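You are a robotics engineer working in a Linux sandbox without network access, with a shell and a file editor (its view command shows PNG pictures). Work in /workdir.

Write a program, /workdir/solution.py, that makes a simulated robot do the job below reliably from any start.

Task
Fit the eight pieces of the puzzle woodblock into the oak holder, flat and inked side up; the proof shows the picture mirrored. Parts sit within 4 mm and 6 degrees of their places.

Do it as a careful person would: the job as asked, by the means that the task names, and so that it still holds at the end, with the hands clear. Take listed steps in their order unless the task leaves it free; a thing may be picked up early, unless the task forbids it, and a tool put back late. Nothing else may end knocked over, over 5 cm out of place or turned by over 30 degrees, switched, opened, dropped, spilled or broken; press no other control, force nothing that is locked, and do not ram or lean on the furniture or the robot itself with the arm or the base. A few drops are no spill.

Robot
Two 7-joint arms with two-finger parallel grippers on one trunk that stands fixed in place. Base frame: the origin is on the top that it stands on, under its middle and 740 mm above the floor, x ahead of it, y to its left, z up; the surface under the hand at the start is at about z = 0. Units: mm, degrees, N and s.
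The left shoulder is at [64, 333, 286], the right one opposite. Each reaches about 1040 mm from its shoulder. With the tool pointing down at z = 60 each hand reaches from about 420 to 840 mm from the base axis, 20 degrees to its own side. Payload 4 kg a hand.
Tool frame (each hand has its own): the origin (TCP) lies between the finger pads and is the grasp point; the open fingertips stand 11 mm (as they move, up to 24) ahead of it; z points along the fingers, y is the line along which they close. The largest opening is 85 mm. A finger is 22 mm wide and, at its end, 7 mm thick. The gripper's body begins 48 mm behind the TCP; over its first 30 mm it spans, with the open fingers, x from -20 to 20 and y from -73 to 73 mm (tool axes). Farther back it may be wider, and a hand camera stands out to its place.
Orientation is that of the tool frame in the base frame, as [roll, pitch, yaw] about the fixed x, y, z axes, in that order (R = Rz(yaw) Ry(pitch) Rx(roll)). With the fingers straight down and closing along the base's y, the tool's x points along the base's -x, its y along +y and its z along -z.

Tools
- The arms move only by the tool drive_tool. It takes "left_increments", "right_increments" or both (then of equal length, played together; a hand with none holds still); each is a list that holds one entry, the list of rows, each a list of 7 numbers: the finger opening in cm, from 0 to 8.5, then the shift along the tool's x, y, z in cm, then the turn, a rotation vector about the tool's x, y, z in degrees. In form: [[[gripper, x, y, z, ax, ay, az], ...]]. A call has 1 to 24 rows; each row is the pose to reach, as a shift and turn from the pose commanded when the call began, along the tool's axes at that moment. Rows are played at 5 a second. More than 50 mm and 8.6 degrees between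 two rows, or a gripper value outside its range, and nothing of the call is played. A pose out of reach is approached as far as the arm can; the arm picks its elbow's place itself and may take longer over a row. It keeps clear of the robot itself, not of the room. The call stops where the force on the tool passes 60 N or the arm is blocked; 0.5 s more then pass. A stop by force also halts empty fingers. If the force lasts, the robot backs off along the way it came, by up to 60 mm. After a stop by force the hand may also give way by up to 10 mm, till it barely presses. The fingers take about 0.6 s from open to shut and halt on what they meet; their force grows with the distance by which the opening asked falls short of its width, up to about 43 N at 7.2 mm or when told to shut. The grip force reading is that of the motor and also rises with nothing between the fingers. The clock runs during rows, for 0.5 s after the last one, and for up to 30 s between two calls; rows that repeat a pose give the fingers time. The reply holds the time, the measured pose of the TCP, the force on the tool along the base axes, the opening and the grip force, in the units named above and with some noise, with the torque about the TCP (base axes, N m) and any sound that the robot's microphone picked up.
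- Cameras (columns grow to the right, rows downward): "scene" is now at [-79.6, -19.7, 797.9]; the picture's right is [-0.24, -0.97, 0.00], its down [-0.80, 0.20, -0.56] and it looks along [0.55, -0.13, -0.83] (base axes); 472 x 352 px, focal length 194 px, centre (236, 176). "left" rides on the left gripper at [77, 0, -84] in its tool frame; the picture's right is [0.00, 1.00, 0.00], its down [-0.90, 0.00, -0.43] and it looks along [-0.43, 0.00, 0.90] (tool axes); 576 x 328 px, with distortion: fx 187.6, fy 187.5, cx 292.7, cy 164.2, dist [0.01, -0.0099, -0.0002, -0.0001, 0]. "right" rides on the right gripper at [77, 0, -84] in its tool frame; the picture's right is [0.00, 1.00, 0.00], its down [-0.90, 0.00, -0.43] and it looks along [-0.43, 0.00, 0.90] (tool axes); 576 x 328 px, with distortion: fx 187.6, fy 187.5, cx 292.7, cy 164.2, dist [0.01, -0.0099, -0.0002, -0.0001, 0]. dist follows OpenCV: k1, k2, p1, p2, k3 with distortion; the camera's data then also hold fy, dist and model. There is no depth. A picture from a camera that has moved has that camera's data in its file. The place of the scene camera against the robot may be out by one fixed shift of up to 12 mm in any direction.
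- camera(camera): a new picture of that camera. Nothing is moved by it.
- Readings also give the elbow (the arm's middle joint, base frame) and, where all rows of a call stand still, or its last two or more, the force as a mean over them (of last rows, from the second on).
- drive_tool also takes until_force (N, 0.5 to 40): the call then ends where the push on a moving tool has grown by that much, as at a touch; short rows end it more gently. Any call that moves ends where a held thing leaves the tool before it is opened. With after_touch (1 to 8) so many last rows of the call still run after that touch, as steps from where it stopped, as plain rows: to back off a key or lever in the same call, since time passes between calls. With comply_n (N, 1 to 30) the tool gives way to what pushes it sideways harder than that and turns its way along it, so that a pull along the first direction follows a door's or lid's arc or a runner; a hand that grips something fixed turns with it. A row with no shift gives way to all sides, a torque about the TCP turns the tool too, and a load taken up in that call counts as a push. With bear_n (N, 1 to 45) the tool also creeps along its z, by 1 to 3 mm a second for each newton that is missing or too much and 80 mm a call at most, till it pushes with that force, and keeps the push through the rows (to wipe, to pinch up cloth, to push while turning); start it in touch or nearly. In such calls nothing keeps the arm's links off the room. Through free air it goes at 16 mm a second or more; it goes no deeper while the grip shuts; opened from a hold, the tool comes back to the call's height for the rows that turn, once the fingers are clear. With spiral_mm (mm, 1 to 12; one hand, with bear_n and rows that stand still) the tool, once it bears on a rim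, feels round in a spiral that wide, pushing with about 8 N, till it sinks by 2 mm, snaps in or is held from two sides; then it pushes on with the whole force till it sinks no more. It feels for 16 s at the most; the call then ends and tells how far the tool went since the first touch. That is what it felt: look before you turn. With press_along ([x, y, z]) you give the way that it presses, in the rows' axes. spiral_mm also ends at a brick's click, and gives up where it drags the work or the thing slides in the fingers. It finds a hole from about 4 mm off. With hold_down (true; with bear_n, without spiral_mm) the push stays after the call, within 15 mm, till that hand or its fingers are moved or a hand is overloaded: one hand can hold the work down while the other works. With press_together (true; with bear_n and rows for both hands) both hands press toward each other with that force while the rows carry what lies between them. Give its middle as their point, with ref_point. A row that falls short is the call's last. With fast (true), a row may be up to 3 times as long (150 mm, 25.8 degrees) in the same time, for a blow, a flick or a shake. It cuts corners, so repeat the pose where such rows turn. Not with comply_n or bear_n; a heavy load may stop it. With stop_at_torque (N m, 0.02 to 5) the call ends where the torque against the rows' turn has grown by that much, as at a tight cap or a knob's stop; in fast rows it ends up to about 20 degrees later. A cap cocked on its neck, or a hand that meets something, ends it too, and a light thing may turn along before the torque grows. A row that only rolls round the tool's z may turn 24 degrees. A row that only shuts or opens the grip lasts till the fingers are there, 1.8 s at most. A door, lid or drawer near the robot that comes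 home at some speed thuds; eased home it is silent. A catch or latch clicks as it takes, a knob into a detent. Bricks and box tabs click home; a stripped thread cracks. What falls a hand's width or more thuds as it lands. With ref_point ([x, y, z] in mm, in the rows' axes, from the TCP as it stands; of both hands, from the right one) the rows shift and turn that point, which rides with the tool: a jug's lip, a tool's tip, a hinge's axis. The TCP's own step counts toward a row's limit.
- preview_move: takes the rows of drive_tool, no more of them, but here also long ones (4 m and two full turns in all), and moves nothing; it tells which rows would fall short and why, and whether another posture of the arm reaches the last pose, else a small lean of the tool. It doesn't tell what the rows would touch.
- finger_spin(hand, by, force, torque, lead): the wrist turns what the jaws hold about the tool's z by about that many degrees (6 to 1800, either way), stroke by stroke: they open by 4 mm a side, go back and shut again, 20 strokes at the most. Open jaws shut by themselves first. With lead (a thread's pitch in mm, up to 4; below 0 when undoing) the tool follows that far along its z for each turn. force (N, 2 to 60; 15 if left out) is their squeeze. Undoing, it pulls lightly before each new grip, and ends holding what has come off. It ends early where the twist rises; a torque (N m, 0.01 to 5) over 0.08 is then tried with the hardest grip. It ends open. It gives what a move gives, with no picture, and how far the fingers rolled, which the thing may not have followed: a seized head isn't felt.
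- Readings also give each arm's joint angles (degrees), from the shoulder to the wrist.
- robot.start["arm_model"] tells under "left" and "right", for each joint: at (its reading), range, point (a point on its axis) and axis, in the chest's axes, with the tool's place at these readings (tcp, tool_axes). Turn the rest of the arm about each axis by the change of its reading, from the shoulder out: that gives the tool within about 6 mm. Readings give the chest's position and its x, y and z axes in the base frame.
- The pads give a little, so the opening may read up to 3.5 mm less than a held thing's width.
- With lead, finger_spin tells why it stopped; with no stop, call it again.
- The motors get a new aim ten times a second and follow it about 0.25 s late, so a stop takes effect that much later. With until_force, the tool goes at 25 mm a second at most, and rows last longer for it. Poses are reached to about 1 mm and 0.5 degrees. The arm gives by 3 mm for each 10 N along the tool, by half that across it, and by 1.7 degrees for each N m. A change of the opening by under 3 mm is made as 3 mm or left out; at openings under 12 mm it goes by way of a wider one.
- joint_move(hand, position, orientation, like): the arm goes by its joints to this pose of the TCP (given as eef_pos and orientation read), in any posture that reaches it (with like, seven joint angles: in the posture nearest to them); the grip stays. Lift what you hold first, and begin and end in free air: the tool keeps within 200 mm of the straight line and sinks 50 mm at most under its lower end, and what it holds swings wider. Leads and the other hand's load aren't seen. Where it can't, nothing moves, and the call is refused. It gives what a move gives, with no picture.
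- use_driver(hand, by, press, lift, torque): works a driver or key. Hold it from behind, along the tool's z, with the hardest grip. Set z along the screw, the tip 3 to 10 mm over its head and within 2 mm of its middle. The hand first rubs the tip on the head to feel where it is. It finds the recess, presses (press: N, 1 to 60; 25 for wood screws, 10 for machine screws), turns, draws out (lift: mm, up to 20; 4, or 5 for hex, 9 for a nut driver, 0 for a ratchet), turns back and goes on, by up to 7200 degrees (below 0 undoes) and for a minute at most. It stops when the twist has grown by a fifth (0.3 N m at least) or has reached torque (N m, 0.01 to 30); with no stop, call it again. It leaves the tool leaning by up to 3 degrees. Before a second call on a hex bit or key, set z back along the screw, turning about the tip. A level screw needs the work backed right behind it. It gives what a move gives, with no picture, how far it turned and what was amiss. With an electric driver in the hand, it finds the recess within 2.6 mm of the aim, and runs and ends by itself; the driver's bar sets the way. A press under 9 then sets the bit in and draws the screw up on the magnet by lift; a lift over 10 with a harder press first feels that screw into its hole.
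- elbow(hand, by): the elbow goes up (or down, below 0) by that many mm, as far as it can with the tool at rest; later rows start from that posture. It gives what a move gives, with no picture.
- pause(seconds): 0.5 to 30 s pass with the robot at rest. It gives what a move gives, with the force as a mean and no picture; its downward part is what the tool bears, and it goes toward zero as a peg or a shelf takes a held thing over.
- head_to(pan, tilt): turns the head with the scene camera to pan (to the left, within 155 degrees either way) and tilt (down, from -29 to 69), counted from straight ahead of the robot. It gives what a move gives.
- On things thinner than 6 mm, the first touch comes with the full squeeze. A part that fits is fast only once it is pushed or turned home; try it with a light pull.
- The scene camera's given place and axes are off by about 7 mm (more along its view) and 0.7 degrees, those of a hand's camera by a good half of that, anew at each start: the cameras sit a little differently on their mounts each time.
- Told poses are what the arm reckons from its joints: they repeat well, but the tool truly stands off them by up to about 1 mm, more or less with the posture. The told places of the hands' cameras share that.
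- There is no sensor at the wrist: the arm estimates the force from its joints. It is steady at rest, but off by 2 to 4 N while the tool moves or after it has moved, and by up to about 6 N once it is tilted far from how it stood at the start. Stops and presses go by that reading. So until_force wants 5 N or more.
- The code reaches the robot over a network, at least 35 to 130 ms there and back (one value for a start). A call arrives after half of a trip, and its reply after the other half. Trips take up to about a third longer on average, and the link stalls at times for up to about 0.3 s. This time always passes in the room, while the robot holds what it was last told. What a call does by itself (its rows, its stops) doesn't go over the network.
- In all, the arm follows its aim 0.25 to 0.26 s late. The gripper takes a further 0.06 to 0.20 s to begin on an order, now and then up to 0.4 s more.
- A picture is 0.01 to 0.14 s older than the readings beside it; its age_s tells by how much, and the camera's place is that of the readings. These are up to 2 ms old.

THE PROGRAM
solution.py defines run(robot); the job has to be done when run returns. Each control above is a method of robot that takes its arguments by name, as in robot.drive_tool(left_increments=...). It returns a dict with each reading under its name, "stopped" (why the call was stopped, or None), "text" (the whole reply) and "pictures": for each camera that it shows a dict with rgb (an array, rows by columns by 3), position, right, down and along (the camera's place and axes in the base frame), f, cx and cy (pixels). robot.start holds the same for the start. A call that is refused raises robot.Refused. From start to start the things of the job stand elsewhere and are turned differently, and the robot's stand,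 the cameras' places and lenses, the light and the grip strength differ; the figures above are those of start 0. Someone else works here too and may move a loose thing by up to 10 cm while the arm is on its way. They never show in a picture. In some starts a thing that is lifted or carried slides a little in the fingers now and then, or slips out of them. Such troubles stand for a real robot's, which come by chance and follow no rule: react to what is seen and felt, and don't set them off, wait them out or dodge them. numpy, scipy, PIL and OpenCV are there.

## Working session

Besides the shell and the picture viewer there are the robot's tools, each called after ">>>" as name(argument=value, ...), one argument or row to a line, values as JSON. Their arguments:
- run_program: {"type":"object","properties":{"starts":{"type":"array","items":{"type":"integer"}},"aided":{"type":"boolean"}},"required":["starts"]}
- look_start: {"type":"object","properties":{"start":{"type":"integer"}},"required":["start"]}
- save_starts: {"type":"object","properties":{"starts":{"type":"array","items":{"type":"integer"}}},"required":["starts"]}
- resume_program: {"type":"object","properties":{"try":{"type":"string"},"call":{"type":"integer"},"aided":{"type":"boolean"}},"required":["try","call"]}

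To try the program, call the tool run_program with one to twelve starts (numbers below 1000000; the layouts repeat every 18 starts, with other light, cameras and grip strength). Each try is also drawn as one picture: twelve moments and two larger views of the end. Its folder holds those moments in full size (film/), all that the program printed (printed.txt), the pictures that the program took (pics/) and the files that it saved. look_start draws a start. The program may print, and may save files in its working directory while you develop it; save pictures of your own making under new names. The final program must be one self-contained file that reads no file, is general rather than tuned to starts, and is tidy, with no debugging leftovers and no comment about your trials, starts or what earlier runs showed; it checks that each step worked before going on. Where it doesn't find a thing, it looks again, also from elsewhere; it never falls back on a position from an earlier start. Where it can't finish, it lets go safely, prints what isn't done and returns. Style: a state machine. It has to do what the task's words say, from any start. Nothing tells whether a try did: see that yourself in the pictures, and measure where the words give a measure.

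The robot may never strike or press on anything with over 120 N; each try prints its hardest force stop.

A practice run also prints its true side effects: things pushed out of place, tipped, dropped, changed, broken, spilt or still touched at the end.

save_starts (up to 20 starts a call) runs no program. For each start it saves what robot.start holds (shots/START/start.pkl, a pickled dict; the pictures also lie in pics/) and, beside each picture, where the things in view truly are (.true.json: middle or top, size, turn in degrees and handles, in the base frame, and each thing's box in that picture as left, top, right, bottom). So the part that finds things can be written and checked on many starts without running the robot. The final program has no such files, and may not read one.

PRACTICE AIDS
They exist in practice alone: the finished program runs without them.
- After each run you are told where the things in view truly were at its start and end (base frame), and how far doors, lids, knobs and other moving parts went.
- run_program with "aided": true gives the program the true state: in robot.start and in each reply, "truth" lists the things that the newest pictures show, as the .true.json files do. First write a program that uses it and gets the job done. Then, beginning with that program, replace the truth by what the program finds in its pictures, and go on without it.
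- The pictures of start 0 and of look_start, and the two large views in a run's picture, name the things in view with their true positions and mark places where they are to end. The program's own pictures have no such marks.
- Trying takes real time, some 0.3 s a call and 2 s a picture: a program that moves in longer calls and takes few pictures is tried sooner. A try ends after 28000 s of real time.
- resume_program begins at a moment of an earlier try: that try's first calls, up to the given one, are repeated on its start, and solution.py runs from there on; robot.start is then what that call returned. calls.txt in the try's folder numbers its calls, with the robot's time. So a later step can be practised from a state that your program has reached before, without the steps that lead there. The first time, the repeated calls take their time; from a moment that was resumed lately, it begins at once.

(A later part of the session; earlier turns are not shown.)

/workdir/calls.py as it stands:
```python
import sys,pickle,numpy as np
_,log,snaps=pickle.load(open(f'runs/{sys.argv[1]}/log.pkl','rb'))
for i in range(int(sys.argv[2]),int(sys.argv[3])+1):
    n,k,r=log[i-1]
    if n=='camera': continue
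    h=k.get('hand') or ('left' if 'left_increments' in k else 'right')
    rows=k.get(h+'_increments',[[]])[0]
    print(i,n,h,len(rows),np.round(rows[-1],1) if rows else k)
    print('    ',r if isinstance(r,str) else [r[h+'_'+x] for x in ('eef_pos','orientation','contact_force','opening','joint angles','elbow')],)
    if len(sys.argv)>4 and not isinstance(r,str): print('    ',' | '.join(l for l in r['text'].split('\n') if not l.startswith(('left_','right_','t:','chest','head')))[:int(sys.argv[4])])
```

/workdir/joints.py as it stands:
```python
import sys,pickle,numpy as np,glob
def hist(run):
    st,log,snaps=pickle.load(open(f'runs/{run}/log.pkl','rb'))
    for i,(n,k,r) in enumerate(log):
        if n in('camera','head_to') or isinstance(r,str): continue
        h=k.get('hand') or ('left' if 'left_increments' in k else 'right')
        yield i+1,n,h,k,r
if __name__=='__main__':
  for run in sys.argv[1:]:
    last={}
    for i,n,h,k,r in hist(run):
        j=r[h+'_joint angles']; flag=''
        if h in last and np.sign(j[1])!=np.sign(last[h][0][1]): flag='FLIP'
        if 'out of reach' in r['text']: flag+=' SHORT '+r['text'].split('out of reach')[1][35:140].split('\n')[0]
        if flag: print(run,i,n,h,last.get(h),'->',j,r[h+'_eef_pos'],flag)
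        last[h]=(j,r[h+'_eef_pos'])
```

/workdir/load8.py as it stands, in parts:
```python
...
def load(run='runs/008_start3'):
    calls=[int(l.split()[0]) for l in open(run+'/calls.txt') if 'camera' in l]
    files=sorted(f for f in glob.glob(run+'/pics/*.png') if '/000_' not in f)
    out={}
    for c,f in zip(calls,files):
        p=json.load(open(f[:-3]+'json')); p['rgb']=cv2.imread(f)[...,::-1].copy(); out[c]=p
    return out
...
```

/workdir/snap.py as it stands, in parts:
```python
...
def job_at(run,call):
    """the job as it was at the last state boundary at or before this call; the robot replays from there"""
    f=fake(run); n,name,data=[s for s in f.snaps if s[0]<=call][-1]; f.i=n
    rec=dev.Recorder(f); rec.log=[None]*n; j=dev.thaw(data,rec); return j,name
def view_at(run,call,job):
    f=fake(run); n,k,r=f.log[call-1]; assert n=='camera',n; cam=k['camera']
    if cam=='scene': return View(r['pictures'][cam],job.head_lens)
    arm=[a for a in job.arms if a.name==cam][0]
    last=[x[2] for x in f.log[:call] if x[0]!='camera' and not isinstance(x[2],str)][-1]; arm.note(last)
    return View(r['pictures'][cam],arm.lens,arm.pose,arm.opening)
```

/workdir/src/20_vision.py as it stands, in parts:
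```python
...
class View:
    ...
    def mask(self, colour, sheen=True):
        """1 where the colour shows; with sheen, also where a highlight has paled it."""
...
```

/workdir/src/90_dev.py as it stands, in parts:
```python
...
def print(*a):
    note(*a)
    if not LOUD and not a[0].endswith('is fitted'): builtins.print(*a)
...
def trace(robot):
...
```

View /workdir/v/show.png

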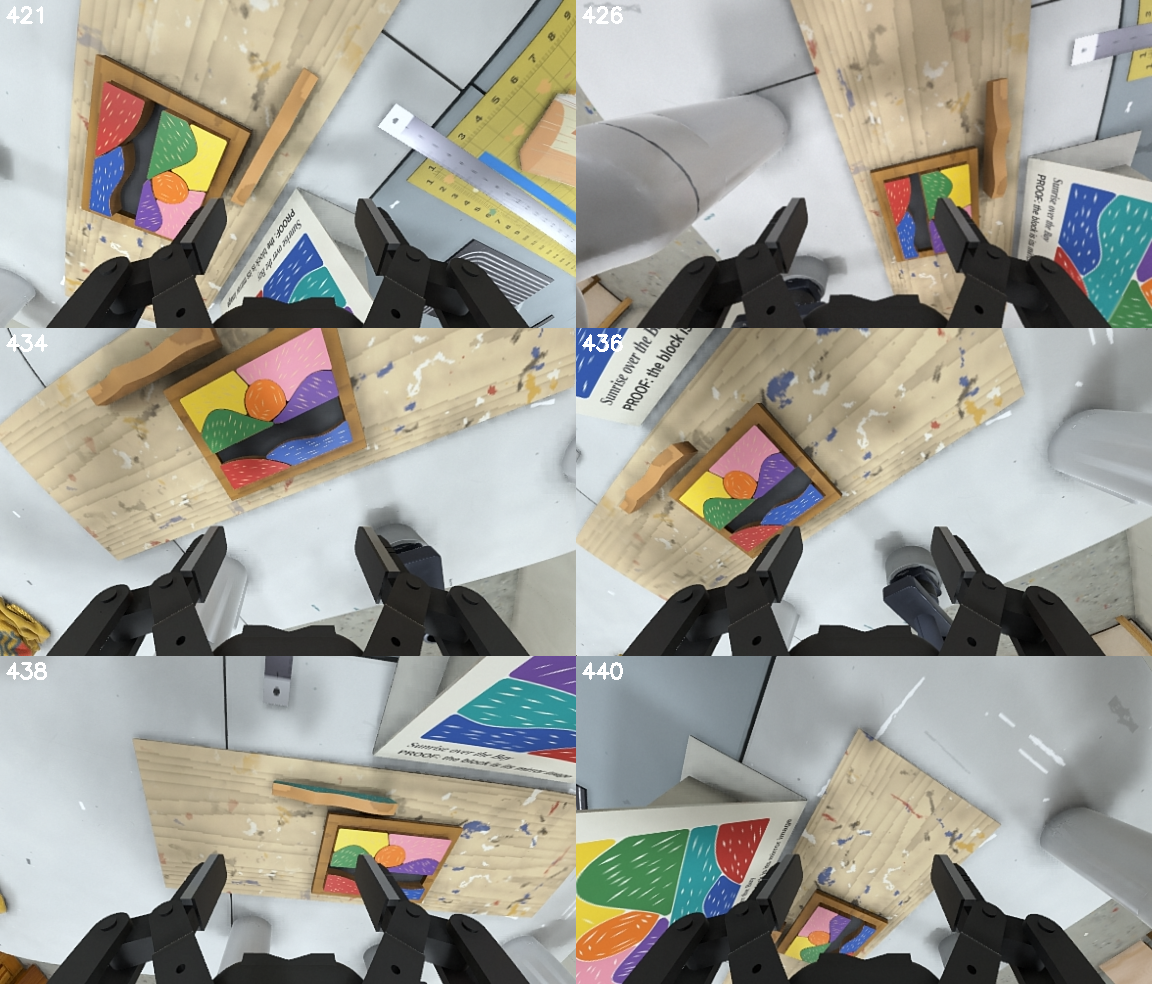

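>>> run_program(
  starts=[30,26],
)

```text
start 30: the program ran to its end; ended at 772 s after 459 calls; force stops 0; side effects: none; picture: runs/015_start30/film.png
truly, at the start (base frame, mm): orange woodblock piece middle [352.0, 571.0, 18.0], turned -97.0 degrees; yellow woodblock piece middle [250.0, 422.0, 18.0], turned 155.0 degrees; pink woodblock piece middle [338.0, -5.0, 18.0], turned -127.0 degrees; green woodblock piece middle [180.0, 557.0, 18.0], turned 49.0 degrees; purple woodblock piece middle [242.0, -84.0, 18.0], turned 73.0 degrees; teal woodblock piece middle [371.0, 410.0, 18.0], turned 80.0 degrees; blue woodblock piece middle [156.0, 46.0, 18.0], turned -14.0 degrees; red woodblock piece middle [161.0, -94.0, 18.0], turned -68.0 degrees; woodblock proof middle [500.0, 110.0, 120.0], turned -90.0 degrees; paint pail lid middle [678.0, 707.0, 171.0], turned 12.0 degrees; oak block holder middle [240.0, 210.0, 16.0], turned -90.0 degrees; woodblock work board middle [260.0, 210.0, 5.0], turned -90.0 degrees; titanium white pail handle middle [688.0, 657.0, 105.0], turned to 126.0 degrees (shut -126.0, open 126.0); paint pail middle [678.0, 707.0, 88.0], turned 12.0 degrees
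truly, at the end (base frame, mm): orange woodblock piece middle [263.0, 207.0, 23.0], turned -89.0 degrees; yellow woodblock piece middle [281.0, 258.0, 23.0], turned -89.0 degrees; pink woodblock piece middle [279.0, 172.0, 23.0], turned -90.0 degrees; green woodblock piece middle [255.0, 253.0, 23.0], turned -90.0 degrees; purple woodblock piece middle [249.0, 163.0, 23.0], turned -90.0 degrees; teal woodblock piece middle [216.0, 210.0, 23.0], turned -91.0 degrees; blue woodblock piece middle [192.0, 178.0, 23.0], turned -90.0 degrees; red woodblock piece middle [195.0, 255.0, 23.0], turned -90.0 degrees; paint pail lid middle [678.0, 707.0, 171.0], turned 12.0 degrees; titanium white pail handle middle [688.0, 657.0, 105.0], turned to 126.0 degrees (shut -126.0, open 126.0); paint pail middle [678.0, 707.0, 88.0], turned 12.0 degrees
truly, parts that move: titanium white pail handle turns from -126 (shut) to 126 (open) degrees: 126 at the start, 126 to 126 on the way, 126 at the end
SET_ASIDE yellow: stopped in row 5 (left hand): the held thing left the tool; the commanded pose is now the measured one
PICK green: stopped in row 6 (left hand): the held thing left the tool; the commanded pose is now the measured one
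All eight pieces lie in the holder.

start 26: the program ran to its end; ended at 405 s after 328 calls; force stops 0; side effects: none; picture: runs/015_start26/film.png
truly, at the start (base frame, mm): orange woodblock piece middle [142.0, -40.0, 14.0], turned 131.0 degrees; yellow woodblock piece middle [311.0, -162.0, 18.0], turned -43.0 degrees; pink woodblock piece middle [641.0, -407.0, 18.0], turned -37.0 degrees; green woodblock piece middle [229.0, -81.0, 18.0], turned -40.0 degrees; purple woodblock piece middle [752.0, -531.0, 18.0], turned -131.0 degrees; teal woodblock piece middle [332.0, -4.0, 18.0], turned 163.0 degrees; blue woodblock piece middle [505.0, -516.0, 18.0], turned 168.0 degrees; red woodblock piece middle [662.0, -625.0, 18.0], turned -102.0 degrees; woodblock proof middle [700.0, -205.0, 120.0], turned -45.0 degrees; steel ruler middle [675.0, 191.0, 3.0], turned 134.0 degrees; titanium white pail handle middle [447.0, 315.0, 105.0], turned to 126.0 degrees (shut -126.0, open 126.0); painted card cut-out middle [578.0, 249.0, 6.0], turned 149.0 degrees; paint pail lid middle [404.0, 343.0, 171.0], turned 57.0 degrees; painted card cut-out middle [580.0, 261.0, 5.0], turned 146.0 degrees; woodblock work board middle [460.0, -304.0, 5.0], turned -45.0 degrees; painted card cut-out middle [574.0, 260.0, 4.0], turned 138.0 degrees
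truly, at the end (base frame, mm): orange woodblock piece middle [464.0, -305.0, 23.0], turned -44.0 degrees; yellow woodblock piece middle [441.0, -255.0, 23.0], turned -45.0 degrees; pink woodblock piece middle [501.0, -319.0, 23.0], turned -45.0 degrees; green woodblock piece middle [426.0, -276.0, 23.0], turned -45.0 degrees; purple woodblock piece middle [486.0, -345.0, 23.0], turned -46.0 degrees; teal woodblock piece middle [429.0, -335.0, 23.0], turned -46.0 degrees; blue woodblock piece middle [434.0, -375.0, 23.0], turned -44.0 degrees; red woodblock piece middle [382.0, -318.0, 23.0], turned -45.0 degrees; paint jar lid middle [250.0, 530.0, 160.0], turned 69.0 degrees; paint jar middle [250.0, 530.0, 125.0], turned 69.0 degrees; paint jar lid middle [349.0, 592.0, 77.0], turned 60.0 degrees; paint pail lid middle [404.0, 343.0, 171.0], turned 57.0 degrees; paint jar lid middle [251.0, 530.0, 77.0], turned 60.0 degrees; paint jar middle [349.0, 592.0, 42.0], turned 60.0 degrees; paint jar lid middle [146.0, 473.0, 160.0], turned 69.0 degrees; paint jar middle [251.0, 530.0, 42.0], turned 60.0 degrees
truly, parts that move: titanium white pail handle turns from -126 (shut) to 126 (open) degrees: 126 at the start, 126 to 126 on the way, 126 at the end
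PICK yellow: stopped in row 5 (right hand): the held thing left the tool; the commanded pose is now the measured one
CARRY yellow: stopped in row 6 (right hand): the held thing left the tool; the commanded pose is now the measured one
CARRY yellow: stopped in row 5 (right hand): the held thing left the tool; the commanded pose is now the measured one
PICK green: stopped in row 5 (right hand): the held thing left the tool; the commanded pose is now the measured one
All eight pieces lie in the holder.
```

```bash
cd /workdir && cat > slips.py <<'E'
import sys,pickle,numpy as np
from joints import hist
for run in sys.argv[1:]:
    st,log,snaps=pickle.load(open(f'runs/{run}/log.pkl','rb'))
    tr=open(f'runs/{run}/trace.txt').read().split('\n')
    grip=None; n=0
    for i,nm,h,k,r in hist(run):
        rows=k.get(h+'_increments',[[]])[0]
        if len(rows)==1 and rows[0][0]==0 and r[h+'_opening']>12 and (grip is None or grip[3]): grip=[i,r['t'],r,False]; n+=1
        if rows and rows[0][0]>1 and grip: grip[3]=True
        if r['stopped'] and 'left the tool' in r['stopped']:
            col=[l.split()[3] for l in tr if l.startswith('#') and int(l.split()[0][1:])<i][-1]
            g=grip[2]; d=np.array(r[h+'_eef_pos'])-g[h+'_eef_pos']
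            print(run,i,col,h,'open %.1f force %.1f z %.1f'%(g[h+'_opening'],g[h+'_gripper_force'],g[h+'_eef_pos'][2]),'dt %.1f'%(r['t']-grip[1]),'moved',d.round(0),r['stopped'][11:18],'of',len(rows)); grip[3]=True
    print(run,'grips',n)
E
python slips.py $(ls runs | grep "^01[2-5]"); python calls.py 015_start26 1 4 500 | cut -c1-400
```

```text
1 drive_tool left 23 [   8.5   12.    45.3   -4.4    0.2   -0.  -155.7]
     [[422.3, 430.3, 350.0], [179.8, 0.0, -24.4], [-0.6, -0.6, -0.1], 85.2, [-3.9, 8.7, 14.2, 89.2, -2.3, 82.5, 42.6], [124.8, 340.1, 702.0]]
     left joints allow a turn about the tool's z of: [130.0, -220.0]
2 drive_tool left 9 [  8.5  -8.5 -10.4  -0.    0.   -0.  -59.3]
     [[387.2, 560.1, 350.4], [180.0, 0.1, 35.2], [0.2, -1.7, -0.4], 85.2, [-11.3, 12.7, 31.0, 85.5, -6.5, 83.7, 7.1], [153.0, 355.0, 696.0]]
     left joints allow a turn about the tool's z of: [170.0, -230.0]
3 joint_move left 0 {'hand': 'left', 'position': [387.7608177155967, 559.5305745404185, 350.0], 'orientation': [180, 0, 35], 'like': [-35.0, 12, 0, 85, 0, 83, 0]}
     [[387.6, 559.3, 349.9], [180.0, 0.2, 35.1], [-0.2, 0.2, 0.6], 85.2, [-35.5, 12.2, -0.5, 84.7, 0.1, 83.3, 0.0], [129.2, 385.9, 696.9]]
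     
4 drive_tool right 23 [ 8.500e+00 -6.000e-01  1.280e+01 -3.700e+00 -1.000e-01  2.000e-01
 -1.551e+02]
     [[422.9, -499.0, 349.7], [179.8, 0.0, -25.2], [-1.5, -0.2, 0.3], 85.2, [-27.0, 12.2, -2.5, 84.7, 0.7, 83.1, -0.7], [137.0, -375.0, 696.9]]
     right joints allow a turn about the tool's z of: [180.0, -180.0]Traceback (most recent call last):
  File "/workdir/slips.py", line 5, in <module>
    tr=open(f'runs/{run}/trace.txt').read().split('\n')
       ~~~~^^^^^^^^^^^^^^^^^^^^^^^^^
FileNotFoundError: [Errno 2] No such file or directory: 'runs/012_start0/trace.txt'
```

```bash
cd /workdir && python slips.py $(ls runs | grep "^01[3-5]")
```

```text
013_start1 grips 9
013_start2 grips 8
013_start4 220 purple right open 34.0 force 33.0 z 41.3 dt 2.1 moved [ 0.  0. 44.] row 7 ( of 7
013_start4 grips 9
013_start5 256 purple right open 34.0 force 26.0 z 44.2 dt 4.2 moved [-99. 197.  35.] row 9 ( of 13
013_start5 grips 11
013_start6 grips 9
013_start7 grips 8
014_start26 grips 12
014_start27 97 pink right open 39.2 force 39.5 z 42.3 dt 1.6 moved [ 0. -0. 34.] row 6 ( of 6
014_start27 grips 10
014_start28 221 green right open 45.3 force 41.0 z 42.9 dt 3.3 moved [ 28. -84.  36.] row 4 ( of 9
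014_start28 grips 10
014_start29 210 purple right open 34.0 force 25.7 z 44.1 dt 3.7 moved [-141.   64.   35.] row 7 ( of 14
014_start29 grips 10
014_start30 grips 18
014_start31 grips 9
014_start32 416 teal left open 23.5 force 42.7 z 44.5 dt 8.4 moved [-6. -3. 34.] row 6 ( of 7
014_start32 grips 14
014_start33 grips 10
014_start34 81 blue left open 24.3 force 38.1 z 43.3 dt 1.4 moved [ 0. -0. 32.] row 5 ( of 6
014_start34 grips 12
014_start35 66 blue right open 24.3 force 20.7 z 43.7 dt 4.2 moved [-18.  45.  34.] row 10  of 23
014_start35 238 purple right open 34.0 force 20.6 z 43.8 dt 5.7 moved [-71. 137.  35.] row 17  of 23
014_start35 grips 12
015_start26 108 yellow right open 29.2 force 34.8 z 42.8 dt 1.4 moved [-0.  0. 30.] row 5 ( of 6
015_start26 121 yellow right open 28.8 force 34.7 z 42.8 dt 3.5 moved [128. -91.  35.] row 6 ( of 7
015_start26 134 yellow right open 28.8 force 35.2 z 48.5 dt 3.2 moved [ 79. -51.  30.] row 5 ( of 5
015_start26 217 green right open 45.2 force 34.9 z 43.0 dt 1.5 moved [-0. -0. 31.] row 5 ( of 6
015_start26 grips 13
015_start30 150 yellow left open 30.4 force 37.6 z 40.1 dt 8.4 moved [ -6. -49.  34.] row 5 ( of 5
015_start30 326 green left open 45.1 force 38.0 z 41.8 dt 1.6 moved [ 1. -0. 34.] row 6 ( of 6
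015_start30 grips 20
```

```bash
cd /workdir && export OMP_NUM_THREADS=1; cat > t5.py <<'E'
from snap import *
run='014_start32'; j,_=job_at(run,419); ims=[]
for c in (421,426,434,438):
    v=view_at(run,c,j); h,s,val=np.moveaxis(v.hsv,-1,0)
    a=np.uint8(np.clip(v.rgb,0,255)); m=v.mask('oak')
    ims.append(np.hstack([a,np.uint8(np.dstack([m*255,np.clip((s-.25)*600,0,255)*(abs(h-32)<12),np.clip((h-22)*12,0,255)*(abs(h-32)<12)]))]))
    if c==421: print(v.hsv[110,292],v.hsv[150,270],v.hsv[185,245],v.hsv[85,150],v.hsv[40,250],v.hsv[160,250])
    if c==434: print(v.hsv[30,160],v.hsv[45,165],v.hsv[60,110],v.hsv[62,150])
cv2.imwrite('v/show.png',np.vstack(ims[:3])[...,::-1])
E
python t5.py
```

```text
[31.14  0.51  0.81] [31.18  0.5   0.85] [31.04  0.5   0.83] [32.38  0.52  0.71] [37.22  0.25  0.89] [34.26  0.35  0.46]
[31.42  0.51  0.73] [29.45  0.53  0.37] [30.66  0.52  0.69] [32.57  0.21  0.46]
```

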